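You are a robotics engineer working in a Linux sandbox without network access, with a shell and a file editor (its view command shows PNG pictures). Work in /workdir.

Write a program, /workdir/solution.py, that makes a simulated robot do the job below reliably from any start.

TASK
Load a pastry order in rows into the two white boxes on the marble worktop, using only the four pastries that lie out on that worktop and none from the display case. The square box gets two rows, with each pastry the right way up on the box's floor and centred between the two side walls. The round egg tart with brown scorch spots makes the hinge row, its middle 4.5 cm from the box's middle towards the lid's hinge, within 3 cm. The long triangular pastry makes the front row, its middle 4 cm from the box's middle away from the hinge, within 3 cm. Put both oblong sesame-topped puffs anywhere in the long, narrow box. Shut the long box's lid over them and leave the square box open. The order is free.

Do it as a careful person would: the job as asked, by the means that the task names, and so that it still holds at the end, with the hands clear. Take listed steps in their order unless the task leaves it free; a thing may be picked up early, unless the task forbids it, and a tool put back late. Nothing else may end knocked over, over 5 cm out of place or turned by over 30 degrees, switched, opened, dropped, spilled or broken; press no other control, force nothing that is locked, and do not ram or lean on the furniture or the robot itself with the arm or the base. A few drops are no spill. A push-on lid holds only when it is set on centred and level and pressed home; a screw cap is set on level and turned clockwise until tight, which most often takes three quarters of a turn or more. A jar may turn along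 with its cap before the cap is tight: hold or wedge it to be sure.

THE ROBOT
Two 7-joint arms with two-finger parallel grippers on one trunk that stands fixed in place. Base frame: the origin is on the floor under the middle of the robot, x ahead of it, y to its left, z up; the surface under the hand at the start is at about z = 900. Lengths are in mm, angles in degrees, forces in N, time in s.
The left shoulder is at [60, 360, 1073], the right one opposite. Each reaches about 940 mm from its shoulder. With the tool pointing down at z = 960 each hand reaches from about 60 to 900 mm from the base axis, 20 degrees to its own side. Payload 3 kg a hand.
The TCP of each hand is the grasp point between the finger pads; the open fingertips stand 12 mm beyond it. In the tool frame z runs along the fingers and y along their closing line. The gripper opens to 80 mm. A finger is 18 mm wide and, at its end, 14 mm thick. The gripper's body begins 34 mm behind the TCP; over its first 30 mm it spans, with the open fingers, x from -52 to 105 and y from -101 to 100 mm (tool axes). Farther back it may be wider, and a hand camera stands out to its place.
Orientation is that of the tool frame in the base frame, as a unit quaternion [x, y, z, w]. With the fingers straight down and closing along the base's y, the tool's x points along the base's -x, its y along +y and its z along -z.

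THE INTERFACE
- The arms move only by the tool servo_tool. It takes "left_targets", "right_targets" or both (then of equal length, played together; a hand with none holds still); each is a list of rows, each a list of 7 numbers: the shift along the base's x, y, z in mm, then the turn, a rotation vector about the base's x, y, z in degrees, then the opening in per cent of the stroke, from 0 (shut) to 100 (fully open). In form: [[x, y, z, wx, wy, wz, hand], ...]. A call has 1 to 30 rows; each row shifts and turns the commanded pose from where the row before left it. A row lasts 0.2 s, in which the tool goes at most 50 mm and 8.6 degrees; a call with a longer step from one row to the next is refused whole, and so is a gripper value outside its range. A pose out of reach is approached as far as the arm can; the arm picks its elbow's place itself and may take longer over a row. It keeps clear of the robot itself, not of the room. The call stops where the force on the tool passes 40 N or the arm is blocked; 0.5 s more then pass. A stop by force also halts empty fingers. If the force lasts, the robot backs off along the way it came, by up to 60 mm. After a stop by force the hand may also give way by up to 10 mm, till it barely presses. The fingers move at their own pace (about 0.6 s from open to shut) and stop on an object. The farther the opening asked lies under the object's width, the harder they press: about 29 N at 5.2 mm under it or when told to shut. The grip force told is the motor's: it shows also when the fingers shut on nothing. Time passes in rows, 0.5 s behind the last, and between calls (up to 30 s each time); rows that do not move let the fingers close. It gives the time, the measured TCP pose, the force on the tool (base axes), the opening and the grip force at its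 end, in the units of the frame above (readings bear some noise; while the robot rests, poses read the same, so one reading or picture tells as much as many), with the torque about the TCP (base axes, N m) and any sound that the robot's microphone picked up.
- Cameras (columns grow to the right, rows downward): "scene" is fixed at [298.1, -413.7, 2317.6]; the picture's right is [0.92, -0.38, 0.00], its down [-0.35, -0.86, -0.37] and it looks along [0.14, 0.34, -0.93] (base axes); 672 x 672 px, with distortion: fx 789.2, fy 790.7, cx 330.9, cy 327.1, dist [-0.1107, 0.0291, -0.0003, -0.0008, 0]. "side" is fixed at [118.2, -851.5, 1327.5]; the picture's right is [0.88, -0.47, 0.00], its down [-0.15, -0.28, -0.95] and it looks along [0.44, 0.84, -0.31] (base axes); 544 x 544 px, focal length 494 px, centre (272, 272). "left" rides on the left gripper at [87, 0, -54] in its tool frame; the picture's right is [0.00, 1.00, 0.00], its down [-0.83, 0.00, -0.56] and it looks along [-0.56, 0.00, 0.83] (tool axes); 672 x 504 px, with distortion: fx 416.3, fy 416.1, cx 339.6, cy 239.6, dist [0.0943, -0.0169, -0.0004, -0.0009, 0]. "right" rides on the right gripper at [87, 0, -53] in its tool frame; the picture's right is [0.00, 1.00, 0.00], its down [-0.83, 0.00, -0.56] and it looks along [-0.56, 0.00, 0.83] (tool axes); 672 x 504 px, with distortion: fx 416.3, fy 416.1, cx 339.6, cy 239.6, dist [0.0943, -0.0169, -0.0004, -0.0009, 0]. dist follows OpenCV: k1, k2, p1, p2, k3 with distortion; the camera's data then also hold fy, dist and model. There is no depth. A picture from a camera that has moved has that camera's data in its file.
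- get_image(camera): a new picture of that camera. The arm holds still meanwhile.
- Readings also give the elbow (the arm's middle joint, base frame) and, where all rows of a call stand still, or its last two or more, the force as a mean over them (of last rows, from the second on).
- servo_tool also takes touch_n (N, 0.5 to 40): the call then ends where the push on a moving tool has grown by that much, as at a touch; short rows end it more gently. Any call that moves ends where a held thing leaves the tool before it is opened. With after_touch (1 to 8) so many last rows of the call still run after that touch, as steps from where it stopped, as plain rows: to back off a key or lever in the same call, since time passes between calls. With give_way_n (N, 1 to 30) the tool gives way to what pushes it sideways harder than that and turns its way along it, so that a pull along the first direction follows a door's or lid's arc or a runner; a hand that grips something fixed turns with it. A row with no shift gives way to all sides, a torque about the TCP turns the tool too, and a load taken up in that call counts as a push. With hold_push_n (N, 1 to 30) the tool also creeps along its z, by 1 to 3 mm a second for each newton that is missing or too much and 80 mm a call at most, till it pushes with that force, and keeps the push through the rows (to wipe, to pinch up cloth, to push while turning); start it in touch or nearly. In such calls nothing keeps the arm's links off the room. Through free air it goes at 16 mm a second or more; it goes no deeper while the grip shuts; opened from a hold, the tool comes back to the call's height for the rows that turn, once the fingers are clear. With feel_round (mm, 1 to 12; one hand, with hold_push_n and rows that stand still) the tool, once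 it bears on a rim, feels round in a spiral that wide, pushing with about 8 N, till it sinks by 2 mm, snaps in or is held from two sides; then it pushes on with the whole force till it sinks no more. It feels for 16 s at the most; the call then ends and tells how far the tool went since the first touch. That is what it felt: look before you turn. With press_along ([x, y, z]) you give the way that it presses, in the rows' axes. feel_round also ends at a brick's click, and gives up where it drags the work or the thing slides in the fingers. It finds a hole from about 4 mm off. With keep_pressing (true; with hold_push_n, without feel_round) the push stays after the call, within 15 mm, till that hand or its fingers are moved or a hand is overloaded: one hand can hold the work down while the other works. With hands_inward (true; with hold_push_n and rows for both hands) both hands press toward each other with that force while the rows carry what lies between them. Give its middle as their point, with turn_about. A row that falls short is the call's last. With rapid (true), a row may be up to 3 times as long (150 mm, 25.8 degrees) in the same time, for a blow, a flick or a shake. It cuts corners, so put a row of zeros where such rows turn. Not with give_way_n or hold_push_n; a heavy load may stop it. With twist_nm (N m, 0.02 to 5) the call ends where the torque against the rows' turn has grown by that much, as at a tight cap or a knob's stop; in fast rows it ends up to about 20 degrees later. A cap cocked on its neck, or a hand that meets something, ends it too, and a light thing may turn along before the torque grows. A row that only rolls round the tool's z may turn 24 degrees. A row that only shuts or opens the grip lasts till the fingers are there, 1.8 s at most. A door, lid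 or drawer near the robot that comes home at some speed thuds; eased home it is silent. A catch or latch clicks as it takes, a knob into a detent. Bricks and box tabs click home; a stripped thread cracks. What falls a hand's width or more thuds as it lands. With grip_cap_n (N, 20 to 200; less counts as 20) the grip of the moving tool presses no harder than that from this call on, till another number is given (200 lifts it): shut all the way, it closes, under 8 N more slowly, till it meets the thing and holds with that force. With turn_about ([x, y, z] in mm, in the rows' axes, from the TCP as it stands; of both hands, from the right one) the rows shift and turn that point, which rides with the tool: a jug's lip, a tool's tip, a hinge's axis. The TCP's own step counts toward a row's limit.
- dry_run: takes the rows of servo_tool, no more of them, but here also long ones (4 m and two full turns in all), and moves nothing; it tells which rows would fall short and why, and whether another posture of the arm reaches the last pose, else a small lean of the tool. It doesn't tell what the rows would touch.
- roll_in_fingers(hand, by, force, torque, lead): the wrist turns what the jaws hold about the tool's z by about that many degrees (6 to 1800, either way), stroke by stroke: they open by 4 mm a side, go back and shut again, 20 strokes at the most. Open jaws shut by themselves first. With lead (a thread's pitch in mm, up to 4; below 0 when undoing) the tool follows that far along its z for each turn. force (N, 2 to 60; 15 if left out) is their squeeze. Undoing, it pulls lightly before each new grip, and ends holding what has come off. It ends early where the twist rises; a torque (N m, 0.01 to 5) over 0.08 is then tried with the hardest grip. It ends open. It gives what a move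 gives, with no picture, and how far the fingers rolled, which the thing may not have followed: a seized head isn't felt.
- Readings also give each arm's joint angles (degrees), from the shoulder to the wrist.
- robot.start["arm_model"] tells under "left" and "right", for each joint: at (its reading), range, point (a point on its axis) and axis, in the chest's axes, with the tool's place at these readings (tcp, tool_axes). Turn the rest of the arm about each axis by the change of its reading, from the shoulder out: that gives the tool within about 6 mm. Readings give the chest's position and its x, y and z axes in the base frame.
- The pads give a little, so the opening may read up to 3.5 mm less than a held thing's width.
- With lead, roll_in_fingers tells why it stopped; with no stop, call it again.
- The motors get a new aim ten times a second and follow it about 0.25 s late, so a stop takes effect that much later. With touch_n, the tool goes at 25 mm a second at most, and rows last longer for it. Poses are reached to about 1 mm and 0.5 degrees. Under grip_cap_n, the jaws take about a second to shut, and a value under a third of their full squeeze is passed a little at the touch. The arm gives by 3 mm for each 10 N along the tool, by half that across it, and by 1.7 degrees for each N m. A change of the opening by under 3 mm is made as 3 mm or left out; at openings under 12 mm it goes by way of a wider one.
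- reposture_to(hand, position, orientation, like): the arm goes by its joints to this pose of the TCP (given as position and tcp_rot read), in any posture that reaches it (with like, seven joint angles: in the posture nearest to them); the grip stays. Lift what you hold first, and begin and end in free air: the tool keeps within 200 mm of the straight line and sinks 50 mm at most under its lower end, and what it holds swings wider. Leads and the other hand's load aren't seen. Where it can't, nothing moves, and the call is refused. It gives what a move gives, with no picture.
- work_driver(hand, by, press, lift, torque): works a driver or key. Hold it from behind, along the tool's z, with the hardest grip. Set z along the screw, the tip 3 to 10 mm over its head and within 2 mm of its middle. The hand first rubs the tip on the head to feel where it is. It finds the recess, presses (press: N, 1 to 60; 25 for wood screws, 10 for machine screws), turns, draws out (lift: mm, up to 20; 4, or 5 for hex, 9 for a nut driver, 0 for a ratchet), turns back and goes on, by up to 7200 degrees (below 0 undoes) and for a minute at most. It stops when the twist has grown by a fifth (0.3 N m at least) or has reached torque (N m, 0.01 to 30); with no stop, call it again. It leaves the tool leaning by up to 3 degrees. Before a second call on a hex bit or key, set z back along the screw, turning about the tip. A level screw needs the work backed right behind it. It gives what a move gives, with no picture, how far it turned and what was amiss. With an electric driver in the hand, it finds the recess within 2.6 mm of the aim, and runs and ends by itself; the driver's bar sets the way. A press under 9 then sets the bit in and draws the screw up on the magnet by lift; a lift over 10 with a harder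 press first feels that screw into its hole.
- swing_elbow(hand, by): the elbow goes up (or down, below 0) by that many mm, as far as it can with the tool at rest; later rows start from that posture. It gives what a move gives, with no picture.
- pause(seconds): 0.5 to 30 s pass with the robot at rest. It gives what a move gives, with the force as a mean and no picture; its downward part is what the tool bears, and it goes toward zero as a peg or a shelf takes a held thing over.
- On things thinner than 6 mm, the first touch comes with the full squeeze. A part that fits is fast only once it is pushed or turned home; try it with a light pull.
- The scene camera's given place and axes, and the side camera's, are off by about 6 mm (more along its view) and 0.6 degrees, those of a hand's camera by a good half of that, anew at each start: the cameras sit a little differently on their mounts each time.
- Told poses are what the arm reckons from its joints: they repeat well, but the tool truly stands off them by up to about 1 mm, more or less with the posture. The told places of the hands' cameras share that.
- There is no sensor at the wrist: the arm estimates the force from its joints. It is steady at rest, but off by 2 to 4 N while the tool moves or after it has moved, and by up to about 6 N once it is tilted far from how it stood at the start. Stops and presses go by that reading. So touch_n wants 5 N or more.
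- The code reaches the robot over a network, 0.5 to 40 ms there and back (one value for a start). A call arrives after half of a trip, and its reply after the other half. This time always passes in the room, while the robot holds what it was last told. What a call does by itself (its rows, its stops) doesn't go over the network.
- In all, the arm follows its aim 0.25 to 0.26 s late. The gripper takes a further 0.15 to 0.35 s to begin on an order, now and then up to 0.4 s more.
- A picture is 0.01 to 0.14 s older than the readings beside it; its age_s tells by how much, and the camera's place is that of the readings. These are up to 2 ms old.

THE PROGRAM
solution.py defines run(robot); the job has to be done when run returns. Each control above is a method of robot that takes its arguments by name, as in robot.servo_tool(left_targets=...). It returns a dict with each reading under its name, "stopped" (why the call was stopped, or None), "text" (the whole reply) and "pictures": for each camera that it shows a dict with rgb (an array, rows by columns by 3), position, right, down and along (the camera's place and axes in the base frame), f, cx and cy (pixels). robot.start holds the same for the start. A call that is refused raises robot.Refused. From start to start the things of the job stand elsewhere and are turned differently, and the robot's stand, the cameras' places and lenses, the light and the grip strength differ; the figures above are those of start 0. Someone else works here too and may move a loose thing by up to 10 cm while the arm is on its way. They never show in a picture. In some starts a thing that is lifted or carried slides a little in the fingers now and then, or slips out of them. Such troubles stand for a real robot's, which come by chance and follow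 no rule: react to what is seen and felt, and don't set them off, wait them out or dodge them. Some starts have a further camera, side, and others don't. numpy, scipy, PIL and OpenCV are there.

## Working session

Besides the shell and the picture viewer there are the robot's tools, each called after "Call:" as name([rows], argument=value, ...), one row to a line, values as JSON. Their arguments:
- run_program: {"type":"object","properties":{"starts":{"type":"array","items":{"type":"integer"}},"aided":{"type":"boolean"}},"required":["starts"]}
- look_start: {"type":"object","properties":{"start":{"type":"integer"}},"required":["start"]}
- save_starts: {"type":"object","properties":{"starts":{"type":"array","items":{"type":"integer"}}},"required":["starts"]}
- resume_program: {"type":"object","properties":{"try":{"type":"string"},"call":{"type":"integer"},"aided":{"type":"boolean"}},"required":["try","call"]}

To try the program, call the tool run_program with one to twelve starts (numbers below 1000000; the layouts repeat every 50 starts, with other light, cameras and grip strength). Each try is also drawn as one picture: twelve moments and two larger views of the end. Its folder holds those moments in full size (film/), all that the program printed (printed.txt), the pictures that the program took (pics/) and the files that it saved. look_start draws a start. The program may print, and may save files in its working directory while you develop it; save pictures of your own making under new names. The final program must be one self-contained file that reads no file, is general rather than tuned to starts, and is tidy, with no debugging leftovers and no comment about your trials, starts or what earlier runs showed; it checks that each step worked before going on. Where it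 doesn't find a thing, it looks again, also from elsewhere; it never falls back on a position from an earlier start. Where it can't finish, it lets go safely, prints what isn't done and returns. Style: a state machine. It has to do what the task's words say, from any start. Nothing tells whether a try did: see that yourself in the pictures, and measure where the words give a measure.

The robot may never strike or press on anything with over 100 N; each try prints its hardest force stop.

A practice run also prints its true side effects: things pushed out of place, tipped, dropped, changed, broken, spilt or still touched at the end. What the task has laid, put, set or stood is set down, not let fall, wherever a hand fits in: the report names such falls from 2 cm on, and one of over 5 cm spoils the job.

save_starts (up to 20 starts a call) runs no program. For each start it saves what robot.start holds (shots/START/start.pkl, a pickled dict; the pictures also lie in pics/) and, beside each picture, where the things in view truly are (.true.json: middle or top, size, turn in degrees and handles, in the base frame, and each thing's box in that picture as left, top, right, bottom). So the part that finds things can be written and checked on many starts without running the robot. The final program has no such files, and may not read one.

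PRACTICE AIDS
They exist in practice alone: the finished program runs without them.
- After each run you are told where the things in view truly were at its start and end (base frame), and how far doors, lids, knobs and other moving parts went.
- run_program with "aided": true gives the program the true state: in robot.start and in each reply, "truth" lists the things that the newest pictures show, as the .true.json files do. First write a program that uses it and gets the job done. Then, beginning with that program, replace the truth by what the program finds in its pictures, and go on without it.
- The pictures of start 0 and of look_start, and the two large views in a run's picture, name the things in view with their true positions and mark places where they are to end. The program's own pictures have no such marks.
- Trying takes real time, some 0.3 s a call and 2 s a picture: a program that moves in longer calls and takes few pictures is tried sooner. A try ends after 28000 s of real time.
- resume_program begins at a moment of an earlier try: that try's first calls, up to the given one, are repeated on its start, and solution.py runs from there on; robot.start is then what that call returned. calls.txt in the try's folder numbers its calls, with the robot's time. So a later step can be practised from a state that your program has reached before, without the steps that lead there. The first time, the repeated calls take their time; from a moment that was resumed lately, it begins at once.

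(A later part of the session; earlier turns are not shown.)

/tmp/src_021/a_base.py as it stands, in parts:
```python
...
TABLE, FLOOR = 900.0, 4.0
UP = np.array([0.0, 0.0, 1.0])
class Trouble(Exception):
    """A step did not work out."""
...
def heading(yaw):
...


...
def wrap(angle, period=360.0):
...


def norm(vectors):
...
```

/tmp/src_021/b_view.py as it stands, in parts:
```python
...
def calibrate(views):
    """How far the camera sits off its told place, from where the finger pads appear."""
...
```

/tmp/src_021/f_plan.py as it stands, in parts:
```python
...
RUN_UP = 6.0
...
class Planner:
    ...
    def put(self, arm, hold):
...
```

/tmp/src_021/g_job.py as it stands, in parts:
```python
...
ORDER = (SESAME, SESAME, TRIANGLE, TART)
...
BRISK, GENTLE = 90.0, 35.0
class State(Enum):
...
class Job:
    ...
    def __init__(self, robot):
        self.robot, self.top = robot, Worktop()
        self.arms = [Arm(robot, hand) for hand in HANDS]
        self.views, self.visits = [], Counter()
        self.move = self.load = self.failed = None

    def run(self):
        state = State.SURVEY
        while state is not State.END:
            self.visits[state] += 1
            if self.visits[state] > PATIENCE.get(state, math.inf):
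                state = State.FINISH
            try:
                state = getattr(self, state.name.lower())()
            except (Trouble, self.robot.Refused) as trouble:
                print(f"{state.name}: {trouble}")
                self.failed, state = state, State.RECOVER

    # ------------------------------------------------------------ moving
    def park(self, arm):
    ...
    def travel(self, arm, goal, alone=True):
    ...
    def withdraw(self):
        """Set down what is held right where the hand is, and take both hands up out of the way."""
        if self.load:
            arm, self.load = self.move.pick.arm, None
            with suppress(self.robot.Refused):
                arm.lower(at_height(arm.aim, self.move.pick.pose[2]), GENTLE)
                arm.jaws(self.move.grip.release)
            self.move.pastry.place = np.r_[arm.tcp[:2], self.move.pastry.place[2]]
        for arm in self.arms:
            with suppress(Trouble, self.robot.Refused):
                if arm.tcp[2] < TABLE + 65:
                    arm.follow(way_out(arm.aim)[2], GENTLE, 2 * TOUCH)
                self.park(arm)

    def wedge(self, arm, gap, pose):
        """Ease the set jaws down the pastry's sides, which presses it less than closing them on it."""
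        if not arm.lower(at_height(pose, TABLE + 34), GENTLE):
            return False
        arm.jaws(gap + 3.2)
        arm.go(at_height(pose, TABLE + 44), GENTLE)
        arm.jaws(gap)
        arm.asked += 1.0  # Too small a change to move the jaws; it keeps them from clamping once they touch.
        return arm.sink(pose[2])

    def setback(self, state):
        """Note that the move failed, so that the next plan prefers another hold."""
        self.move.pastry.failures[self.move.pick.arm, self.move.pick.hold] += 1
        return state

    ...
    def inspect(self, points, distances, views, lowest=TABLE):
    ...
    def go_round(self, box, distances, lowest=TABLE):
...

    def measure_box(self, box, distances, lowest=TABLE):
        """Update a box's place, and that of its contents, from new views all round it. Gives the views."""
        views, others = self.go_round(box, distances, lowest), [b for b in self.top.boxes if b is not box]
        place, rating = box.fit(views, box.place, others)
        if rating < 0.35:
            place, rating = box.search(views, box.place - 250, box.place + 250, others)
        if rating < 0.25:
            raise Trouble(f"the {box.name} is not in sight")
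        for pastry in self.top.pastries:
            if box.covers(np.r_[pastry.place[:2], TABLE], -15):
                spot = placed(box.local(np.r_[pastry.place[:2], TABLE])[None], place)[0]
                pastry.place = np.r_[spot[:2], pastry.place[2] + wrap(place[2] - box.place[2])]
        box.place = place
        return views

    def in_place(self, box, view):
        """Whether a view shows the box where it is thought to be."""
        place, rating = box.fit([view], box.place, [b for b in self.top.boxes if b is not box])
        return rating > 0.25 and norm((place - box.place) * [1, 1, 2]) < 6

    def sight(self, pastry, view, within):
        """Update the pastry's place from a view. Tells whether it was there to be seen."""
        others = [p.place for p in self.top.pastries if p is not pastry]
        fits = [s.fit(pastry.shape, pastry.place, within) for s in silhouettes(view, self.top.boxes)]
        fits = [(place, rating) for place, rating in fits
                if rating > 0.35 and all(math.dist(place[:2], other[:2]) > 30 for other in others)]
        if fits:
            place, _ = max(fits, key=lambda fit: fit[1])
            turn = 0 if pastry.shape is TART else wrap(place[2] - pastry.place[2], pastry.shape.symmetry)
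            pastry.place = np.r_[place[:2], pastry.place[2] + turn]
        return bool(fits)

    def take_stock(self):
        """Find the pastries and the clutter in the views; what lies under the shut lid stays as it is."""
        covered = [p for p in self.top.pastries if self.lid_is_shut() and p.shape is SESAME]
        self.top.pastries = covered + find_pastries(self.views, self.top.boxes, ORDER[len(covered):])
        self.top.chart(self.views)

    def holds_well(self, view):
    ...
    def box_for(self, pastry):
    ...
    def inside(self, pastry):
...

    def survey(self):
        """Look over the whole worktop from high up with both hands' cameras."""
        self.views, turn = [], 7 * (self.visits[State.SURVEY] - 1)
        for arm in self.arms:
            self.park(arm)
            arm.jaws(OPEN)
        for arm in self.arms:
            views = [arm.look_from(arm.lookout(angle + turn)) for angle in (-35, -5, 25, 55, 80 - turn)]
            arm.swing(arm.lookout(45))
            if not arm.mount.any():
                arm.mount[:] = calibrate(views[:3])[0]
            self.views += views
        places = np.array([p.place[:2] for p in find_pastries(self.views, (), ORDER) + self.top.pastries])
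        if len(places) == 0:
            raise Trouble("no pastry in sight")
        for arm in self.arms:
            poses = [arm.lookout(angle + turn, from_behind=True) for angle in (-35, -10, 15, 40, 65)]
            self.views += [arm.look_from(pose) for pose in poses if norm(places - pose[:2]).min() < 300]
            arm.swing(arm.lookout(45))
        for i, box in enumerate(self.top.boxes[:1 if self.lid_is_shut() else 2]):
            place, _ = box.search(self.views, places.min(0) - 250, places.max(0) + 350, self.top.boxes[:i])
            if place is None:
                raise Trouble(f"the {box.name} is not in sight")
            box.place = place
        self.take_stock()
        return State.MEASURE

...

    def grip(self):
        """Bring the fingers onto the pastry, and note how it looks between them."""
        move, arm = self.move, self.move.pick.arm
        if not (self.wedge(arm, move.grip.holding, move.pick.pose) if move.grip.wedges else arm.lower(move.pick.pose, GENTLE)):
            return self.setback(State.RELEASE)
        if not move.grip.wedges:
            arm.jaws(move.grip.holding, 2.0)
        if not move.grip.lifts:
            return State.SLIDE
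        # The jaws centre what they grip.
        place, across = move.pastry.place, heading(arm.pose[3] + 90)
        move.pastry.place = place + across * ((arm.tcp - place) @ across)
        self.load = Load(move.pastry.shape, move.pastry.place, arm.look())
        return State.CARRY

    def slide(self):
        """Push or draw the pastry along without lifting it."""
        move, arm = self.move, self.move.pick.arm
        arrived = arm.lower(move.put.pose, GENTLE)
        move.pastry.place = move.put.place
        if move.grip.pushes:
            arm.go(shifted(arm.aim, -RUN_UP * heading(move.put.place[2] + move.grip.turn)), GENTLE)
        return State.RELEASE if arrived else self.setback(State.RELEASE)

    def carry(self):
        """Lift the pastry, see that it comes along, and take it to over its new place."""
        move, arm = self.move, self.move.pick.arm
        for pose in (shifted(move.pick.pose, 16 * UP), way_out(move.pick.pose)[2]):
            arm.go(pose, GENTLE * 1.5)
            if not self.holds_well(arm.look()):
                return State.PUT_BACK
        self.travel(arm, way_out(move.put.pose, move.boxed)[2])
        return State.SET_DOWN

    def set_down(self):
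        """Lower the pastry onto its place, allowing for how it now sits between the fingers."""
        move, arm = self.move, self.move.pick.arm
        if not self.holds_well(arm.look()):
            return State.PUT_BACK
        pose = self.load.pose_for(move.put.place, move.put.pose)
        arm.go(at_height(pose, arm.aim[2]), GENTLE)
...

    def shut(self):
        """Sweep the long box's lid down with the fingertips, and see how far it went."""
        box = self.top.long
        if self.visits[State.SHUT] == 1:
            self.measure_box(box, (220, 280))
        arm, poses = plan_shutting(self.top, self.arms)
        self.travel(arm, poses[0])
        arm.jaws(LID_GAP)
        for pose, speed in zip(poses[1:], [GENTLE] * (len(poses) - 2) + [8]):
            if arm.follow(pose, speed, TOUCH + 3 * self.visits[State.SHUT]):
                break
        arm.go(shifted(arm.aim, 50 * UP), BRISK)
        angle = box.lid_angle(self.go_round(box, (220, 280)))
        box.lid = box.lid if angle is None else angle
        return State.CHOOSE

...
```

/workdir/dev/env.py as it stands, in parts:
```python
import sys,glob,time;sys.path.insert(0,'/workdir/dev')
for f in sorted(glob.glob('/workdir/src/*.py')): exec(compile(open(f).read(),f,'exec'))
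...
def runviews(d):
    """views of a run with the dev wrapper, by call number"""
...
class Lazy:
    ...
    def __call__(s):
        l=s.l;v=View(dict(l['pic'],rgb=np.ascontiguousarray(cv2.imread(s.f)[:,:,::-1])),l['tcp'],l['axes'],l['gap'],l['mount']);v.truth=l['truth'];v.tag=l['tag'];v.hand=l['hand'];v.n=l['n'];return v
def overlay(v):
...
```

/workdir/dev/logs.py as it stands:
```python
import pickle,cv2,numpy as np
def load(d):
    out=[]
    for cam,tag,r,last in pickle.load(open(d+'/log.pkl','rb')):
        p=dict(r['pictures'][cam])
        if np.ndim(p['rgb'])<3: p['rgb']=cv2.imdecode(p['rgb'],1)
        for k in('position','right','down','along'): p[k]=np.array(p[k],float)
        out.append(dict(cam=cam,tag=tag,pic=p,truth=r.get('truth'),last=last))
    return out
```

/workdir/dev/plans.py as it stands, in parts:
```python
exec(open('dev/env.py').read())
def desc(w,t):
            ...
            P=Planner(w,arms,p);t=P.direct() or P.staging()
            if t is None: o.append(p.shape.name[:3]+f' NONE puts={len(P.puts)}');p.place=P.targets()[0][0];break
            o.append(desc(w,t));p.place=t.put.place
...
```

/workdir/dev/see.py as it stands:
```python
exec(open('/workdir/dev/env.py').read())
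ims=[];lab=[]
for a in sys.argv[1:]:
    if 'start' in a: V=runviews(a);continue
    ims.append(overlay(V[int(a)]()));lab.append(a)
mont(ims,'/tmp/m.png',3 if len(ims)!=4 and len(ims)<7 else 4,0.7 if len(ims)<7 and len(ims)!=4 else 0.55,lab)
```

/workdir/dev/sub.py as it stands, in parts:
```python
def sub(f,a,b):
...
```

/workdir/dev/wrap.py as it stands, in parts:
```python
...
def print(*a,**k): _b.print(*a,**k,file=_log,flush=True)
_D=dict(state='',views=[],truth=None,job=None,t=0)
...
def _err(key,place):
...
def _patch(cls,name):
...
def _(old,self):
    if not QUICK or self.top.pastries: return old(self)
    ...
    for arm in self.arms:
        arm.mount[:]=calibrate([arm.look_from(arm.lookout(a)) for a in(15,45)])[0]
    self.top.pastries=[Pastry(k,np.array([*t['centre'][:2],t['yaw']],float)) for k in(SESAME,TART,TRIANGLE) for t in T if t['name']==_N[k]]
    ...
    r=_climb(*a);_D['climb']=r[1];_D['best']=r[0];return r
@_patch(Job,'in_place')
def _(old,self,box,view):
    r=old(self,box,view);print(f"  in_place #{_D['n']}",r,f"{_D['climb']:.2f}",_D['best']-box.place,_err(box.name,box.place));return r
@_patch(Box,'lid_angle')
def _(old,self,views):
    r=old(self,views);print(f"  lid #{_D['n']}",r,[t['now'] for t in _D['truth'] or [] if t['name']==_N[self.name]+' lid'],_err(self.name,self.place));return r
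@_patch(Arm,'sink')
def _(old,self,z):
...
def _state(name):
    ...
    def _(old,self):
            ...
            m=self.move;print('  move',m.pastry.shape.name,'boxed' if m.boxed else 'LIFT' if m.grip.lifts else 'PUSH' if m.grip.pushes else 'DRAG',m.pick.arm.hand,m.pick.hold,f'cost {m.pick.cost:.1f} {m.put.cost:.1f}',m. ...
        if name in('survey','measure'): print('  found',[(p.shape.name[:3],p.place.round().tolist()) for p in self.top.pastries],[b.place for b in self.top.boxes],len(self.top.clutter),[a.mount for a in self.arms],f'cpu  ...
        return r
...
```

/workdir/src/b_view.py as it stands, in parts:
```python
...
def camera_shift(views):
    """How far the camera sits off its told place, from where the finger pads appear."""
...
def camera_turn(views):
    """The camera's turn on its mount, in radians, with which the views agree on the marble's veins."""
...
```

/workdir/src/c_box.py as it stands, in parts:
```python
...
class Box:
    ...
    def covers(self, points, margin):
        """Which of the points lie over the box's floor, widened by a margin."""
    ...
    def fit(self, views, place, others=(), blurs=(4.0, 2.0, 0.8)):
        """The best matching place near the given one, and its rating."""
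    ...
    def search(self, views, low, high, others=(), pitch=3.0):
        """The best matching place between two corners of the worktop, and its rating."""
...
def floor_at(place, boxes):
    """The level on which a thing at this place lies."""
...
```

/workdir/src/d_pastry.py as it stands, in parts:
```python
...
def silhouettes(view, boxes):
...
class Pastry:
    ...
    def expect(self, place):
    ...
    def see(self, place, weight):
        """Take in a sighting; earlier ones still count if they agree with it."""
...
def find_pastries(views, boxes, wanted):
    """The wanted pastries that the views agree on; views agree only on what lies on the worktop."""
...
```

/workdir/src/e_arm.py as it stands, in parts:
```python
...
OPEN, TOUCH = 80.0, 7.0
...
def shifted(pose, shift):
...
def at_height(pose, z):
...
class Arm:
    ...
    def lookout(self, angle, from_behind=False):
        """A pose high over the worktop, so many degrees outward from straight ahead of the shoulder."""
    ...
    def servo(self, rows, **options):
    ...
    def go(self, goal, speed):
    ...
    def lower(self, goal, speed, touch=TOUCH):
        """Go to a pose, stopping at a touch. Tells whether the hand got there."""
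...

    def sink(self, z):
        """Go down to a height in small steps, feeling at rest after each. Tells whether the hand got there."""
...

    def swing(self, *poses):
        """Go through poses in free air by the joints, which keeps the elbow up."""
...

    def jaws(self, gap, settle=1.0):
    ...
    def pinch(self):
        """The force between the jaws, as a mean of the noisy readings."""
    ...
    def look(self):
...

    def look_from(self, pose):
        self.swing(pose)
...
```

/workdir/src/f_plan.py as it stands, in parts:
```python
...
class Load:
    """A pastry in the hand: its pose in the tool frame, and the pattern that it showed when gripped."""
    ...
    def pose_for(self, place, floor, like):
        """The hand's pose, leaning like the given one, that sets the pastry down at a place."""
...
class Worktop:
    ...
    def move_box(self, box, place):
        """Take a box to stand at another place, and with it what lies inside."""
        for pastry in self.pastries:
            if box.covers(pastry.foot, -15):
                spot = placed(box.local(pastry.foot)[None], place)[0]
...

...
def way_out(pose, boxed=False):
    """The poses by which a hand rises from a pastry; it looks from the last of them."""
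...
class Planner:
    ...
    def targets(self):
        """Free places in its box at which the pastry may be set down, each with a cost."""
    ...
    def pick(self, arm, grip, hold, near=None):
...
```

```bash
cd /workdir && cat > /tmp/e2.py <<'E'
import sys;sys.path.insert(0,'/workdir/dev')
from sub import sub
f='src/g_job.py'
sub(f,'''        self.move = self.load = self.failed = None
''','''        self.move = self.load = self.failed = self.doubted = None
''')
sub(f,'''            except (Trouble, self.robot.Refused) as trouble:
                print(f"{state.name}: {trouble}")
                self.failed, state = state, State.RECOVER
''','''            except (Trouble, ValueError, self.robot.Refused) as trouble:
                print(f"{state.name}: {trouble}")
                self.failed, state = state, State.END if state is State.FINISH else State.RECOVER
''')
sub(f,'self.move.pastry.place = np.r_[arm.tcp[:2], self.move.pastry.place[2]]','self.move.pastry.expect(np.r_[arm.tcp[:2], self.move.pastry.place[2]])')
s=open('/workdir/'+f).read()
a=s.index('    def wedge(');b=s.index('    def setback(')
s=s[:a]+s[b:]
a=s.index('    def measure_box(');b=s.index('    def take_stock(')
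s=s[:a]+'''    def measure_box(self, box, distances, lowest=TABLE):
        """Update a box's place from new views all round it. Gives the views."""
        views = self.go_round(box, distances, lowest)
        place, rating = box.fit(views, box.place, self.top.others(box))
        if rating < 0.35:
            place, rating = box.search(views, box.place - 250, box.place + 250, self.top.others(box))
        if rating < 0.25:
            raise Trouble(f"the {box.name} is not in sight")
        self.top.move_box(box, place)
        return views

    def confirm_box(self, box, view):
        """Refine a box's place from one close view. Tells whether it stands about where it was thought to."""
        place, rating = box.fit([view], box.place, self.top.others(box))
        there = rating > 0.28 and norm((place - box.place) * [1, 1, 2]) < 7
        if there:
            self.top.move_box(box, box.place + 0.7 * (place - box.place))
        return there

    def sight(self, pastry, view, within):
        """Update the pastry's place from a view. Tells whether it was there to be seen."""
        others = [p.place for p in self.top.pastries if p is not pastry]
        fits = [(*s.fit(pastry.shape, pastry.place, within), s.weight) for s in silhouettes(view, self.top.boxes)]
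        fits = [fit for fit in fits if fit[1] > 0.35 and all(math.dist(fit[0][:2], other[:2]) > 30 for other in others)]
        if fits:
            place, _, weight = max(fits, key=lambda fit: fit[1])
            pastry.see(place, weight)
        return bool(fits)

'''+s[b:]
a=s.index('    def grip(self)');b=s.index('    def shut(self)')
s=s[:a]+'''    def grip(self):
        """Centre the pastry between the fingers and take hold of it."""
        move, arm, pastry = self.move, self.move.pick.arm, self.move.pastry
        if not arm.lower(move.pick.pose, GENTLE):
            return self.setback(State.RELEASE)
        if move.grip.pushes:
            return State.SLIDE
        arm.jaws(move.grip.snug)
        if not arm.wedge(move.grip.holding - pastry.tighter):
            return self.setback(State.RELEASE)
        if arm.pinch() < 0.6:
            pastry.tighter = min(pastry.tighter + 2, 6)
            return self.setback(State.RELEASE)
        if not move.grip.lifts:
            return State.SLIDE
        across = heading(arm.pose[3] + 90)
        foot = np.r_[pastry.place[:2], floor_at(pastry.place, self.top.boxes)]
        self.load = Load(pastry.shape, foot + across * ((arm.tcp - foot) @ across), pastry.place[2], arm.look())
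        return State.CARRY

    def slide(self):
        """Push or draw the pastry along without lifting it."""
        move, arm = self.move, self.move.pick.arm
        arrived = arm.lower(move.put.pose, GENTLE)
        move.pastry.expect(move.put.place)
        if move.grip.pushes:
            arm.go(shifted(arm.aim, -RUN_UP * heading(move.put.place[2] + move.grip.turn)), GENTLE)
        return State.RELEASE if arrived else self.setback(State.RELEASE)

    def carry(self):
        """Lift the pastry, see that it comes along, and take it to over its new place."""
        move, arm = self.move, self.move.pick.arm
        for pose in (shifted(move.pick.pose, 16 * UP), way_out(move.pick.pose)[2]):
            arm.go(pose, GENTLE * 1.5)
            if not self.holds_well(arm.look()):
                return State.PUT_BACK
        self.travel(arm, way_out(move.put.pose, move.boxed)[2])
        return State.SET_DOWN

    def set_down(self):
        """Lower the pastry in two stages, allowing for where the box stands and how the fingers hold it now."""
        move, arm, box = self.move, self.move.pick.arm, self.box_for(self.move.pastry)
        move.pastry.expect(move.put.place)
        for rise in (30, 0):
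            view = arm.look()
            if not self.holds_well(view):
                return State.PUT_BACK
            # One close view may show too little of a box; it is doubted only until it has been measured anew.
            moved = rise and move.boxed and not self.confirm_box(box, view) and not move.pastry.failures
            pose = self.load.pose_for(move.pastry.place, floor_at(move.put.place, self.top.boxes), move.put.pose)
            arm.go(at_height(pose, arm.aim[2]), GENTLE)
            if moved or not arm.lower(shifted(pose, rise * UP), GENTLE):
                self.doubted = box if move.boxed else None
                return State.PUT_BACK
        return State.RELEASE

    def put_back(self):
        """Bring a pastry that cannot be set down well back to where it was taken from."""
        move, arm = self.move, self.move.pick.arm
        if arm.pinch() < 0.33:
            return self.setback(State.RELEASE)
        if math.dist(arm.tcp[:2], move.pick.pose[:2]) > 5:
            arm.go(at_height(arm.aim, max(arm.aim[2], way_out(move.put.pose, move.boxed)[2, 2])), GENTLE)
            self.travel(arm, way_out(move.pick.pose)[1])
        arm.lower(shifted(move.pick.pose, 4 * UP), GENTLE / 2)
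        move.pastry.expect(move.pick.place)
        return self.setback(State.RELEASE)

    def release(self):
        """Open the fingers and rise clear of the pastry."""
        move, arm = self.move, self.move.pick.arm
        arm.jaws(move.grip.release)
        self.load = None
        if arm.tcp[2] < TABLE + 65:
            for pose in way_out(arm.aim, self.inside(move.pastry))[1:]:
                arm.go(pose, BRISK)
        return State.LOCATE

    def locate(self):
        """See where the pastry lies now, from up to three sides, and whether its box has stayed put."""
        pastry, box, views = self.move.pastry, self.box_for(self.move.pastry), []
        if self.doubted:
            self.doubted = None
            self.measure_box(box, (260, 320))
        for distances in ((200, 260), (300, 380), (300, 380)):
            views.append(self.inspect(pastry.skin, distances, views))
            if self.inside(pastry) and len(views) == 1 and not self.confirm_box(box, views[0]):
                self.measure_box(box, (260, 320))
            if self.sight(pastry, views[-1], 130):
                return State.CHOOSE
        return State.SURVEY

'''+s[b:]
s=s.replace('.covers(np.r_[pastry.place[:2], TABLE], -15)','.covers(pastry.foot, -15)')
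open('/workdir/'+f,'w').write(s)
sub(f,'self.move = self.load = self.failed = self.doubted = None','self.move = self.load = self.failed = None\n        self.box_in_doubt = False')
sub(f,'self.doubted = box if move.boxed else None','self.box_in_doubt = move.boxed')
sub(f,'''        if self.doubted:
            self.doubted = None
''','''        if self.box_in_doubt:
            self.box_in_doubt = False
''')
s=open('/workdir/'+f).read()
a=s.index('    def survey(self)');b=s.index('        for i, box in enumerate(self.top.boxes[:1')
s=s[:a]+'''    def survey(self):
        """Look over the whole worktop from high up with both hands' cameras."""
        views, turn = {}, 7 * (self.visits[State.SURVEY] - 1)
        for arm in self.arms:
            self.park(arm)
            arm.jaws(OPEN)
        for arm in self.arms:
            views[arm] = arm.pan([arm.lookout(angle + turn) for angle in (-35, -5, 25, 55, 80 - turn)])
            if not arm.mount.any():
                arm.mount[0] = camera_shift(views[arm][:3])
        places = np.array([p.place[:2] for p in find_pastries(sum(views.values(), []), (), ORDER) + self.top.pastries])
        if len(places) == 0:
            raise Trouble("no pastry in sight")
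        for arm in self.arms:
            poses = [arm.lookout(angle + turn, from_behind=True) for angle in (-35, -10, 15, 40, 65)]
            views[arm] += arm.pan([pose for pose in poses if norm(places - pose[:2]).min() < 300])
            arm.mount[1] += camera_turn(views[arm])
        self.views = sum(views.values(), [])
'''+s[b:]
open('/workdir/'+f,'w').write(s)

f='src/e_arm.py'
s=open('/workdir/'+f).read()
a=s.index('    def sink(self');b=s.index('    def swing(self')
s=s[:a]+'''    def wedge(self, gap):
        """Rise, set the jaws to a gap and ease them down the pastry's sides. Tells whether they got back down.

        This presses soft food much less than closing the jaws on it does.
        """
        z = self.aim[2]
        self.go(shifted(self.aim, 27 * UP), GENTLE)
        self.jaws(gap)
        self.asked += 1.0  # Too small a change to move the jaws; it keeps them from clamping once they touch.
        free, step = self.support, np.r_[(z - self.aim[2]) / 11 * UP, 0, 0, 0]
        for _ in range(11):
            self.aim = self.pose if self.servo([step]) else self.aim + step
            if self.support - free > 2 * TOUCH:
                return False
        return True

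'''+s[b:]
a=s.index('    def look_from(self')
s=s[:a]+'''    def pan(self, poses):
        """Views from poses high over the worktop; the hand then goes back to rest."""
        views = []
        for pose in poses:
            self.swing(pose)
            views.append(self.look())
        self.swing(self.lookout(45))
        return views


'''
open('/workdir/'+f,'w').write(s)

f='dev/wrap.py'
sub(f,"arm.mount[:]=calibrate([arm.look_from(arm.lookout(a)) for a in(15,45)])[0]","V=arm.pan([arm.lookout(a) for a in(-15,15,45)]);arm.mount[0]=camera_shift(V);arm.mount[1]=camera_turn(V)")
s=open('/workdir/'+f).read()
a=s.index("@_patch(Job,'in_place')");b=s.index("@_patch(Box,'lid_angle')")
s=s[:a]+'''@_patch(Job,'confirm_box')
def _(old,self,box,view):
    b=box.place.copy();r=old(self,box,view);print(f"  in_place #{_D['n']}",r,f"{_D['climb']:.2f}",_D['best']-b,_err(box.name,box.place));return r
'''+s[b:]
s=s.replace("@_patch(Arm,'sink')","@_patch(Arm,'wedge')").replace("[a.mount for a in self.arms]","[(a.mount[0],np.degrees(a.mount[1])) for a in self.arms]")
open('/workdir/'+f,'w').write(s)
sub('dev/plans.py','P.targets()[0][0]','(P.targets or [(p.place,0)])[0][0]')
sub('dev/env.py',"l['gap'],l['mount']);v.truth","l['gap'],l['mount'] if l['mount'].ndim>1 else np.array([l['mount'],0*UP]));v.truth")
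E
python /tmp/e2.py && dev/mk '' && export OMP_NUM_THREADS=1 OPENBLAS_NUM_THREADS=1 && (python dev/plans.py $(seq 0 2 38) > /tmp/p0.txt 2>&1 & python dev/plans.py $(seq 1 2 39) > /tmp/p1.txt 2>&1; wait); cat /tmp/p0.txt /tmp/p1.txt | sort -n | cut -c1-260
```

```text
built
0 ses r (-18,0) c8 (9,6) | ses LIFT[2,-45,20] r (-18,-10) c25 (2,5) | ses r (-18,0) c8 (9,6) | tri l (0,0) c6 (8,4) | nudge (0, 0) | egg l (-5,0) c2 (11,7) 32
1 ses r (-18,0) c9 (9,6) | ses r (-18,0) c9 (9,6) | tri l (-25,0) c20 (5,2) | nudge (0, 0) | egg l (-13,0) c5 (10,7) 10
2 ses l (-18,0) c8 (9,6) | ses l (-13,10) c24 (5,2) | tri l (-5,0) c8 (5,4) | nudge (-5, 0) | egg l (-9,0) c5 (11,5) 11
3 ses r (-18,0) c9 (9,6) | ses r (-18,0) c10 (9,6) | tri l (0,0) c6 (8,4) | nudge (0, 0) | egg l (-5,0) c2 (11,7) 9
4 ses l (-18,0) c8 (9,6) | ses l (-9,5) c28 (5,4) | tri DRAG[-27,127,0] l (-18,0) c8 (6,6) | tri l (0,0) c6 (8,4) | nudge (-9, 0) | egg l (-13,0) c5 (10,7) 23
5 ses l (-18,0) c8 (9,6) | ses l (-13,0) c11 (9,4) | tri l (0,0) c6 (8,4) | nudge (8, 0) | egg l (-13,0) c5 (10,7) 10
6 ses r (-18,0) c8 (9,6) | ses r (-18,0) c8 (9,6) | tri l (0,0) c6 (8,4) | nudge (0, 0) | egg l (-5,0) c2 (11,7) 9
7 ses r (-18,0) c8 (9,6) | ses r (-13,0) c9 (9,6) | tri l (0,0) c6 (8,4) | nudge (0, 0) | egg l (-5,0) c2 (11,7) 10
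8 ses r (-18,0) c8 (9,6) | ses r (-18,5) c13 (8,6) | tri DRAG[-10,99,0] l (0,0) c2 (8,8) | tri l (0,0) c6 (8,4) | nudge (-9, 0) | egg l (-13,0) c5 (10,7) 18
9 ses r (-18,0) c9 (9,6) | ses r (-9,5) c23 (6,8) | tri DRAG[2,130,0] l (-5,0) c4 (7,7) | tri l (0,0) c6 (8,4) | nudge (-9, 0) | egg l (-18,0) c7 (9,8) 24
10 ses l (-18,0) c9 (9,6) | ses r (-18,0) c9 (9,6) | tri DRAG[-99,16,0] l (-25,0) c10 (5,5) | tri l (0,0) c6 (8,4) | nudge (0, 0) | egg l (-25,0) c10 (9,8) 30
11 ses r (-18,0) c9 (9,6) | ses r (-18,0) c8 (9,6) | tri l (0,0) c6 (8,4) | nudge (0, 0) | egg l (-5,0) c2 (11,7) 9
12 ses r (-18,0) c8 (9,6) | ses r (-18,0) c8 (9,6) | tri l (-5,0) c7 (7,4) | nudge (-5, 0) | egg l (-18,0) c7 (10,8) 10
13 ses r (-18,0) c8 (9,6) | ses r (-18,0) c8 (9,6) | tri l (0,0) c6 (8,4) | nudge (0, 0) | egg l (-5,0) c2 (11,7) 12
14 ses r (-18,0) c8 (9,6) | ses r (-18,0) c9 (9,6) | tri l (0,0) c6 (8,4) | nudge (0, 0) | egg l (-18,0) c7 (10,8) 9
15 ses l (-18,0) c9 (9,6) | ses l (-25,0) c14 (8,5) | tri l (0,5) c13 (3,5) | nudge (0, 0) | egg NONE puts=8 24
16 ses l (-18,0) c9 (9,6) | ses r (-9,0) c16 (10,6) | tri l (0,0) c6 (8,4) | nudge (0, 0) | egg l (-5,0) c2 (11,7) 12
17 ses r (-18,0) c8 (9,6) | ses r (-18,0) c8 (9,6) | tri l (0,0) c6 (8,4) | nudge (-9, 0) | egg l (-13,0) c7 (10,7) 10
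18 ses l (-18,-5) c13 (8,7) | ses l (-13,0) c14 (9,6) | tri l (8,0) c9 (7,4) | nudge (0, 0) | egg l (-25,0) c10 (9,8) 7
19 ses l (-18,0) c9 (9,6) | ses push[-110,69,0] l (0,0) c3 (9,9) | ses l (-18,0) c9 (9,6) | tri l (0,0) c6 (8,4) | nudge (0, 0) | egg l (-18,0) c7 (10,8) 26
20 ses r (-18,0) c9 (9,6) | ses r (-18,0) c8 (9,6) | tri l (0,0) c7 (8,3) | nudge (0, 0) | egg l (-18,0) c7 (10,8) 13
21 ses r (-18,0) c8 (9,6) | ses r (-18,-5) c15 (6,6) | tri l (-5,0) c7 (7,4) | nudge (-9, 0) | egg l (-13,0) c5 (10,7) 11
22 ses r (-18,0) c8 (9,6) | ses r (-18,0) c10 (6,6) | tri l (0,0) c6 (8,4) | nudge (0, 0) | egg l (0,0) c10 (12,3) 8
23 ses r (-18,0) c10 (6,6) | ses r (-18,0) c8 (9,6) | tri l (0,0) c6 (8,4) | nudge (0, 0) | egg r (-5,0) c2 (11,7) 10
24 ses r (-18,0) c8 (9,6) | ses r (-18,0) c9 (9,6) | tri l (0,0) c6 (8,4) | nudge (0, 0) | egg l (-5,0) c2 (11,7) 10
25 ses r (-18,0) c9 (9,6) | ses r (-33,0) c26 (2,2) | tri l (-5,0) c13 (2,4) | nudge (0, 0) | egg l (-5,0) c2 (11,7) 12
26 ses l (-13,0) c10 (9,6) | ses r (-18,0) c10 (7,6) | tri l (8,0) c12 (7,2) | nudge (-9, 0) | egg l (-18,0) c7 (10,8) 12
27 ses r (-18,5) c13 (8,7) | ses r (-13,-5) c14 (8,4) | tri l (0,0) c6 (8,4) | nudge (0, 0) | egg l (-5,0) c2 (11,7) 10
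28 ses r (-18,0) c8 (9,6) | ses r (-18,0) c8 (9,6) | tri l (0,0) c6 (8,4) | nudge (0, 0) | egg l (-13,0) c5 (10,7) 10
29 ses r (-18,0) c9 (9,6) | ses r (-18,0) c9 (9,6) | tri l (8,-5) c21 (1,6) | nudge (0, 0) | egg l (-5,0) c2 (11,7) 11
30 ses r (-18,0) c8 (9,6) | ses r (-13,5) c13 (6,5) | tri l (0,0) c6 (8,4) | nudge (0, 0) | egg l (-25,0) c14 (5,8) 9
31 ses r (-25,0) c13 (8,5) | ses l (-18,0) c8 (9,6) | tri l (16,0) c14 (6,3) | nudge (25, 0) | egg l (-18,0) c7 (10,8) 13
32 ses l (-18,0) c8 (9,6) | ses r (-18,5) c14 (8,6) | tri l (-5,0) c7 (7,4) | nudge (0, 0) | egg LIFT[-122,44,0] l (52,0) c10 (9,9) | egg l (-5,0) c2 (11,7) 27
33 ses r (-18,0) c8 (9,6) | ses r (-18,0) c8 (9,6) | tri l (-18,0) c17 (6,2) | nudge (-9, 0) | egg l (-18,0) c7 (10,6) 11
34 ses r (-18,0) c8 (9,6) | ses r (-18,0) c8 (9,6) | tri l (-25,0) c20 (5,2) | nudge (-13, 0) | egg l (-18,0) c7 (10,6) 10
35 ses r (-18,0) c9 (9,6) | ses r (-18,0) c9 (9,6) | tri l (-25,0) c20 (5,2) | nudge (-13, 0) | egg l (-18,0) c7 (10,6) 11
36 ses l (-18,0) c9 (9,6) | ses LIFT[-40,57,0] r (0,0) c1 (11,11) | ses l (-18,-5) c14 (8,6) | tri DRAG[-4,70,0] l (0,0) c2 (8,8) | tri l (-5,0) c7 (7,4) | nudge (-5, 0) | egg l (-18,0) c7 (10,8) 53
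37 ses r (-18,0) c8 (9,6) | ses r (-18,0) c8 (9,6) | tri l (-9,0) c10 (7,3) | nudge (-13, 0) | egg l (-18,0) c7 (10,6) 12
38 ses l (-18,0) c8 (9,6) | ses r (-13,-5) c16 (6,4) | tri l (0,0) c6 (8,4) | nudge (0, 0) | egg l (-5,0) c2 (11,7) 10
39 ses r (-18,0) c9 (9,6) | ses r (-18,0) c9 (9,6) | tri l (0,0) c6 (8,4) | nudge (0, 0) | egg l (-5,0) c2 (11,7) 11
```

Call:
run_program(starts=[4,0,32,34], aided=true)

```text
start 4: the program ran to its end; ended at 1622 s after 1064 calls; force stops 0; side effects: portuguese tart on the floor; pork puff on the floor; portuguese tart was dropped, not set down; pork puff was dropped, not set down; picture: runs/022_start4/film.png
truly, at the start (base frame, mm): portuguese egg tart middle [537.0, 525.0, 915.0], turned -122.0 degrees; four-tart box top [624.0, 257.0, 901.0], turned 87.0 degrees; curry puff middle [476.0, 307.0, 918.0], turned -93.0 degrees; sesame pork puff middle [595.0, 102.0, 919.0], turned 91.0 degrees; long puff box top [624.0, -159.0, 901.0], turned 179.0 degrees; sesame pork puff middle [438.0, 10.0, 919.0], turned 112.0 degrees; long puff box lid middle [623.0, -216.0, 1008.0], turned to 98.0 degrees (shut 0.0, open 115.0); four-tart box lid middle [493.0, 264.0, 1038.0], turned to 115.0 degrees (shut 0.0, open 115.0); long puff box middle [624.0, -159.0, 926.0], turned 179.0 degrees; four-tart box middle [624.0, 257.0, 925.0], turned 87.0 degrees; tongs middle [588.0, -324.0, 915.0], turned -3.0 degrees
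truly, at the end (base frame, mm): portuguese egg tart middle [-617.0, 155.0, 15.0], turned 101.0 degrees; four-tart box top [624.0, 257.0, 901.0], turned 87.0 degrees; curry puff middle [494.0, 361.0, 918.0], turned -96.0 degrees; sesame pork puff middle [-168.0, 1116.0, 19.0], turned -132.0 degrees; sesame pork puff middle [587.0, -159.0, 923.0], turned 87.0 degrees; long puff box lid middle [623.0, -216.0, 1008.0], turned to 98.0 degrees (shut 0.0, open 115.0)
truly, parts that move: long puff box lid turns from 0 (shut) to 115 (open) degrees: 98 at the start, 98 to 98 on the way, 98 at the end; four-tart box lid turns from 0 (shut) to 115 (open) degrees: 115 at the start, 115 to 115 on the way, 115 at the end

start 0: the program ran to its end; ended at 741 s after 566 calls; force stops 0; side effects: none; picture: runs/022_start0/film.png
truly, at the start (base frame, mm): portuguese egg tart middle [656.0, 321.0, 915.0], turned -117.0 degrees; four-tart box top [636.0, 88.0, 901.0], turned -86.0 degrees; curry puff middle [471.0, 408.0, 918.0], turned -86.0 degrees; sesame pork puff middle [664.0, -48.0, 919.0], turned -162.0 degrees; long puff box top [705.0, -308.0, 901.0], turned -86.0 degrees; sesame pork puff middle [474.0, -285.0, 919.0], turned -87.0 degrees; long puff box lid middle [762.0, -304.0, 1008.0], turned to 98.0 degrees (shut 0.0, open 115.0); four-tart box lid middle [767.0, 97.0, 1038.0], turned to 115.0 degrees (shut 0.0, open 115.0); four-tart box middle [636.0, 88.0, 925.0], turned -86.0 degrees; long puff box middle [705.0, -308.0, 926.0], turned -86.0 degrees
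truly, at the end (base frame, mm): portuguese egg tart middle [679.0, 93.0, 919.0], turned -74.0 degrees; four-tart box top [636.0, 88.0, 901.0], turned -86.0 degrees; curry puff middle [599.0, 82.0, 922.0], turned -83.0 degrees; sesame pork puff middle [704.0, -271.0, 923.0], turned -176.0 degrees; sesame pork puff middle [707.0, -346.0, 923.0], turned -179.0 degrees; long puff box lid middle [700.0, -308.0, 952.0], turned to -0.0 degrees (shut 0.0, open 115.0)
truly, parts that move: long puff box lid turns from 0 (shut) to 115 (open) degrees: 98 at the start, -0 to 98 on the way, -0 at the end; four-tart box lid turns from 0 (shut) to 115 (open) degrees: 115 at the start, 115 to 115 on the way, 115 at the end

start 32: the program ran to its end; ended at 868 s after 644 calls; force stops 0; side effects: none; picture: runs/022_start32/film.png
truly, at the start (base frame, mm): portuguese egg tart middle [655.0, 447.0, 915.0], turned -80.0 degrees; four-tart box top [600.0, 264.0, 901.0], turned -10.0 degrees; curry puff middle [495.0, 469.0, 918.0], turned -91.0 degrees; sesame pork puff middle [420.0, 151.0, 919.0], turned -36.0 degrees; long puff box top [625.0, -36.0, 901.0], turned 110.0 degrees; sesame pork puff middle [491.0, -156.0, 919.0], turned 111.0 degrees; long puff box lid middle [571.0, -56.0, 1008.0], turned to 98.0 degrees (shut 0.0, open 115.0); four-tart box lid middle [621.0, 393.0, 1038.0], turned to 115.0 degrees (shut 0.0, open 115.0); four-tart box middle [600.0, 264.0, 925.0], turned -10.0 degrees; long puff box middle [625.0, -36.0, 926.0], turned 110.0 degrees; tongs middle [566.0, -304.0, 915.0], turned -1.0 degrees; tea bag sachet middle [678.0, 647.0, 910.0], turned -91.0 degrees
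truly, at the end (base frame, mm): portuguese egg tart middle [605.0, 309.0, 919.0], turned 28.0 degrees; four-tart box top [600.0, 264.0, 901.0], turned -10.0 degrees; curry puff middle [589.0, 224.0, 922.0], turned 171.0 degrees; sesame pork puff middle [612.0, -2.0, 923.0], turned -160.0 degrees; sesame pork puff middle [637.0, -73.0, 923.0], turned 19.0 degrees; long puff box lid middle [630.0, -34.0, 952.0], turned to -0.0 degrees (shut 0.0, open 115.0)
truly, parts that move: long puff box lid turns from 0 (shut) to 115 (open) degrees: 98 at the start, -0 to 98 on the way, -0 at the end; four-tart box lid turns from 0 (shut) to 115 (open) degrees: 115 at the start, 115 to 115 on the way, 115 at the end

start 34: the program ran to its end; ended at 833 s after 624 calls; force stops 0; side effects: none; picture: runs/022_start34/film.png
truly, at the start (base frame, mm): portuguese egg tart middle [651.0, 527.0, 915.0], turned -148.0 degrees; four-tart box top [730.0, 119.0, 901.0], turned 119.0 degrees; curry puff middle [520.0, 275.0, 918.0], turned -94.0 degrees; sesame pork puff middle [457.0, -162.0, 919.0], turned -174.0 degrees; long puff box top [722.0, -240.0, 901.0], turned -94.0 degrees; sesame pork puff middle [506.0, -312.0, 919.0], turned -152.0 degrees; long puff box lid middle [779.0, -244.0, 1008.0], turned to 98.0 degrees (shut 0.0, open 115.0); four-tart box lid middle [615.0, 56.0, 1038.0], turned to 115.0 degrees (shut 0.0, open 115.0); four-tart box middle [730.0, 119.0, 925.0], turned 119.0 degrees; long puff box middle [722.0, -240.0, 926.0], turned -94.0 degrees; tongs middle [661.0, -461.0, 915.0], turned -4.0 degrees
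truly, at the end (base frame, mm): portuguese egg tart middle [691.0, 96.0, 919.0], turned 85.0 degrees; four-tart box top [730.0, 119.0, 901.0], turned 119.0 degrees; curry puff middle [764.0, 132.0, 922.0], turned -63.0 degrees; sesame pork puff middle [726.0, -204.0, 923.0], turned 176.0 degrees; long puff box top [722.0, -240.0, 901.0], turned -94.0 degrees; sesame pork puff middle [720.0, -277.0, 923.0], turned 174.0 degrees; long puff box lid middle [717.0, -239.0, 952.0], turned to -0.0 degrees (shut 0.0, open 115.0)
truly, parts that move: long puff box lid turns from 0 (shut) to 115 (open) degrees: 98 at the start, -0 to 98 on the way, -0 at the end; four-tart box lid turns from 0 (shut) to 115 (open) degrees: 115 at the start, 115 to 115 on the way, 115 at the end
```

```bash
cd /workdir; python dev/rep.py 022; dev/lg 022_start4 150 330 x
```

```text
022_start0 SURVEY@0 ses:r(-18,0)c8 tri:l(0,0)c6 !in_place#194 PUT_BACK@195 sesLIFT:l(33,10)c30 ses:r(-18,0)c8 SHUT@351 thud lid1[-0.0] tri:l(-5,0)c7 tri:l(0,0)c8 !in_place#446 triPUSH:r(0,0)c0 egg:l(-5,0)c2 CHECK@549 t742 cpu106
022_start4 SURVEY@0 ses:l(-18,0)c8 ses:l(-9,5)c30 <GRIP: the sesame puff does not show between the fingers> RECOVER@175 SURVEY@182 thud SURVEY@264 triDRAG:l(-18,0)c8 triDRAG:l(-18,0)c8 !sink#417 triDRAG:l(-18,0)c10 triDRAG:l(0,0)c2 triDRAG:l(0,0)c4 triDRAG:l(0,0)c6 triDRAG:l(0,0)c8 triDRAG:l(0,0)c10 triDRAG:l(0,-5)c12 !sink#520 egg:l(-13,0)c5 !track#567 PUT_BACK@567 egg:l(-13,0)c7 !track#626 PUT_BACK@626 egg:l(-18,0)c7 !track#685 PUT_BACK@685 egg:l(-13,0)c9 !track#745 PUT_BACK@745 egg:l(-18,0)c9 !track#804 PUT_BACK@804 egg:l(-25,0)c10 <GRIP: the egg tart does not show between the fingers> RECOVER@854 SURVEY@859 thud thud triDRAG:l(0,0)c5 triDRAG:l(0,0)c5 triDRAG:l(0,0)c7 triDRAG:l(0,0)c9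 triDRAG:l(0,0)c11 triDRAG:l(0,-5)c12 triDRAG:l(0,-5)c14 triDRAG:l(0,0)c13 CHECK@1045 <Not done: 1 sesame puff not in its place.> <Not done: 1 triangular pastry not in its place.> <Not done: 1 egg tart not in its place.> <Not done: the long box's lid is not shut.> t1622 cpu402
022_start32 SURVEY@0 ses:l(-18,0)c8 ses:r(-18,0)c9 ses:l(-13,-5)c13 !in_place#256 SHUT@286 thud lid0[-0.0] tri:l(-5,0)c8 !in_place#378 PUT_BACK@379 tri:l(8,0)c9 triPUSH:l(0,0)c1 eggLIFT:l(42,0)c10 egg:l(-5,0)c2 !sink#566 egg:l(-9,0)c4 CHECK@628 t868 cpu117
022_start34 SURVEY@0 ses:r(-18,0)c8 ses:r(-18,0)c8 SHUT@219 lid1[-0.0] tri:l(-25,0)c20 triPUSH:l(-13,0)c13 egg:l(-18,0)c7 !track#381 PUT_BACK@381 egg:l(-18,0)c9 CHECK@453 SURVEY@463 SURVEY@535 CHECK@607 <Not done: 1 egg tart not in its place.> t833 cpu94
 sight #150 ses True 0.89 [595.1 104.2 90.6] err [ 0.1 2.2 -0.4] z 919 tilt 0
 sight #152 ses True 0.85 [595. 104.2 90.6] err [ 0. 2.2 -0.4] z 919 tilt 0
GRIP call 153 t=230
 pinch 1.60 gap 42.0
GRIP: the sesame puff does not show between the fingers
RECOVER call 175 t=250
SURVEY call 182 t=262
 found [('egg', [537.0, 526.0, -8.0]), ('tri', [474.0, 307.0, 267.0]), ('ses', [587.0, -157.0, 86.0])] [array([623.8, 256. , 86.5]), array([ 623.9, -158.2, 178.6])] 1442 
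MEASURE call 237 t=340
 box #251 square box 0.51 [624.3 256.3 86.6] lid 115 changed [0.5 0.3 0.1] err [ 0.3 -0.7 -0.4] z 901 tilt 0 [115.0]
 box #264 long box 0.52 [ 623.8 -159.8 178.4] lid 98 changed [-0.1 -1.5 -0.1] err [-0.2 -0.8 -0.6] z 926 tilt 0 [98.0]
 found [('egg', [537.0, 526.0, -8.0]), ('tri', [474.0, 307.0, 267.0]), ('ses', [587.0, -158.0, 86.0])] [array([624.3, 256.3, 86.6]), array([ 623.8, -159.8, 178.4])] 1460 
SURVEY call 264 t=390
 found [('egg', [537.0, 526.0, 15.0]), ('tri', [474.0, 307.0, 267.0]), ('ses', [587.0, -156.0, 88.0])] [array([623.8, 255.9, 86.5]), array([ 623.7, -157.2, 178.8])] 1482 
MEASURE call 323 t=479
```

```bash
cd /workdir && python - <<'E'
exec(open('dev/env.py').read())
V=runviews('022_start4');print([(n,l.tag[:4]) for n,l in V.items() if 140<n<180 or 350<n<600 or 830<n<860])
E
python dev/see.py 022_start4 152 175 565 567 854 022_start34 381
```

```text
[(143, 'loca'), (150, 'appr'), (152, 'appr'), (175, 'grip'), (358, 'appr'), (360, 'appr'), (392, 'loca'), (397, 'appr'), (399, 'appr'), (426, 'loca'), (431, 'appr'), (436, 'appr'), (438, 'appr'), (444, 'loca'), (449, 'appr'), (451, 'appr'), (457, 'loca'), (462, 'appr'), (464, 'appr'), (470, 'loca'), (475, 'appr'), (477, 'appr'), (483, 'loca'), (488, 'appr'), (490, 'appr'), (496, 'loca'), (501, 'appr'), (503, 'appr'), (529, 'loca'), (532, 'appr'), (534, 'appr'), (557, 'grip'), (559, 'carr'), (561, 'carr'), (567, 'set_'), (588, 'loca'), (591, 'appr'), (593, 'appr'), (831, 'appr'), (854, 'grip')]Traceback (most recent call last):
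  File "/workdir/dev/see.py", line 5, in <module>
    ims.append(overlay(V[int(a)]()));lab.append(a)
                       ~^^^^^^^^
KeyError: 565
```

View /tmp/m.png

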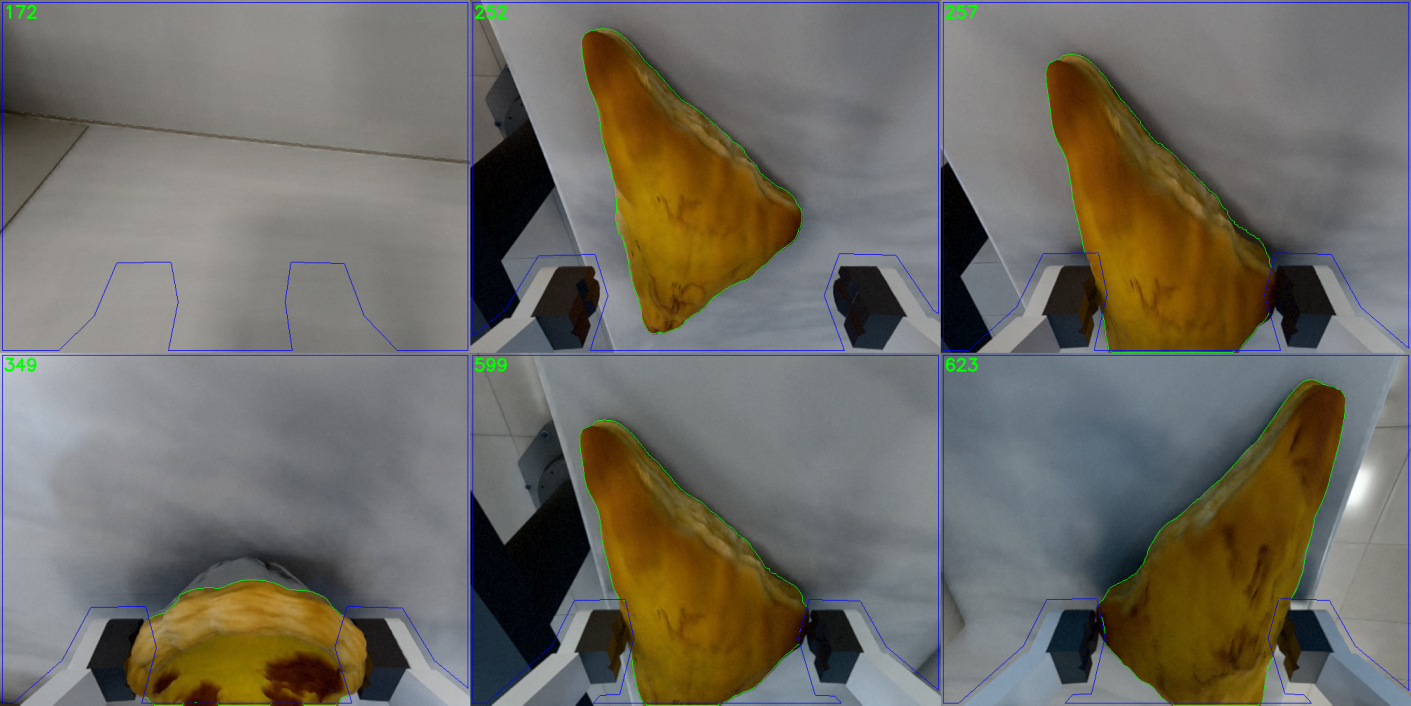

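```bash
cd /workdir && python dev/see.py 022_start4 152 175 557 561 567 854 022_start34 381 $(python - <<'E'
exec(open('dev/env.py').read())
V=runviews('022_start34');print([n for n,l in V.items() if n<381 and l.tag=='grip'][-1])
E
)
```

```text
(no output)
```

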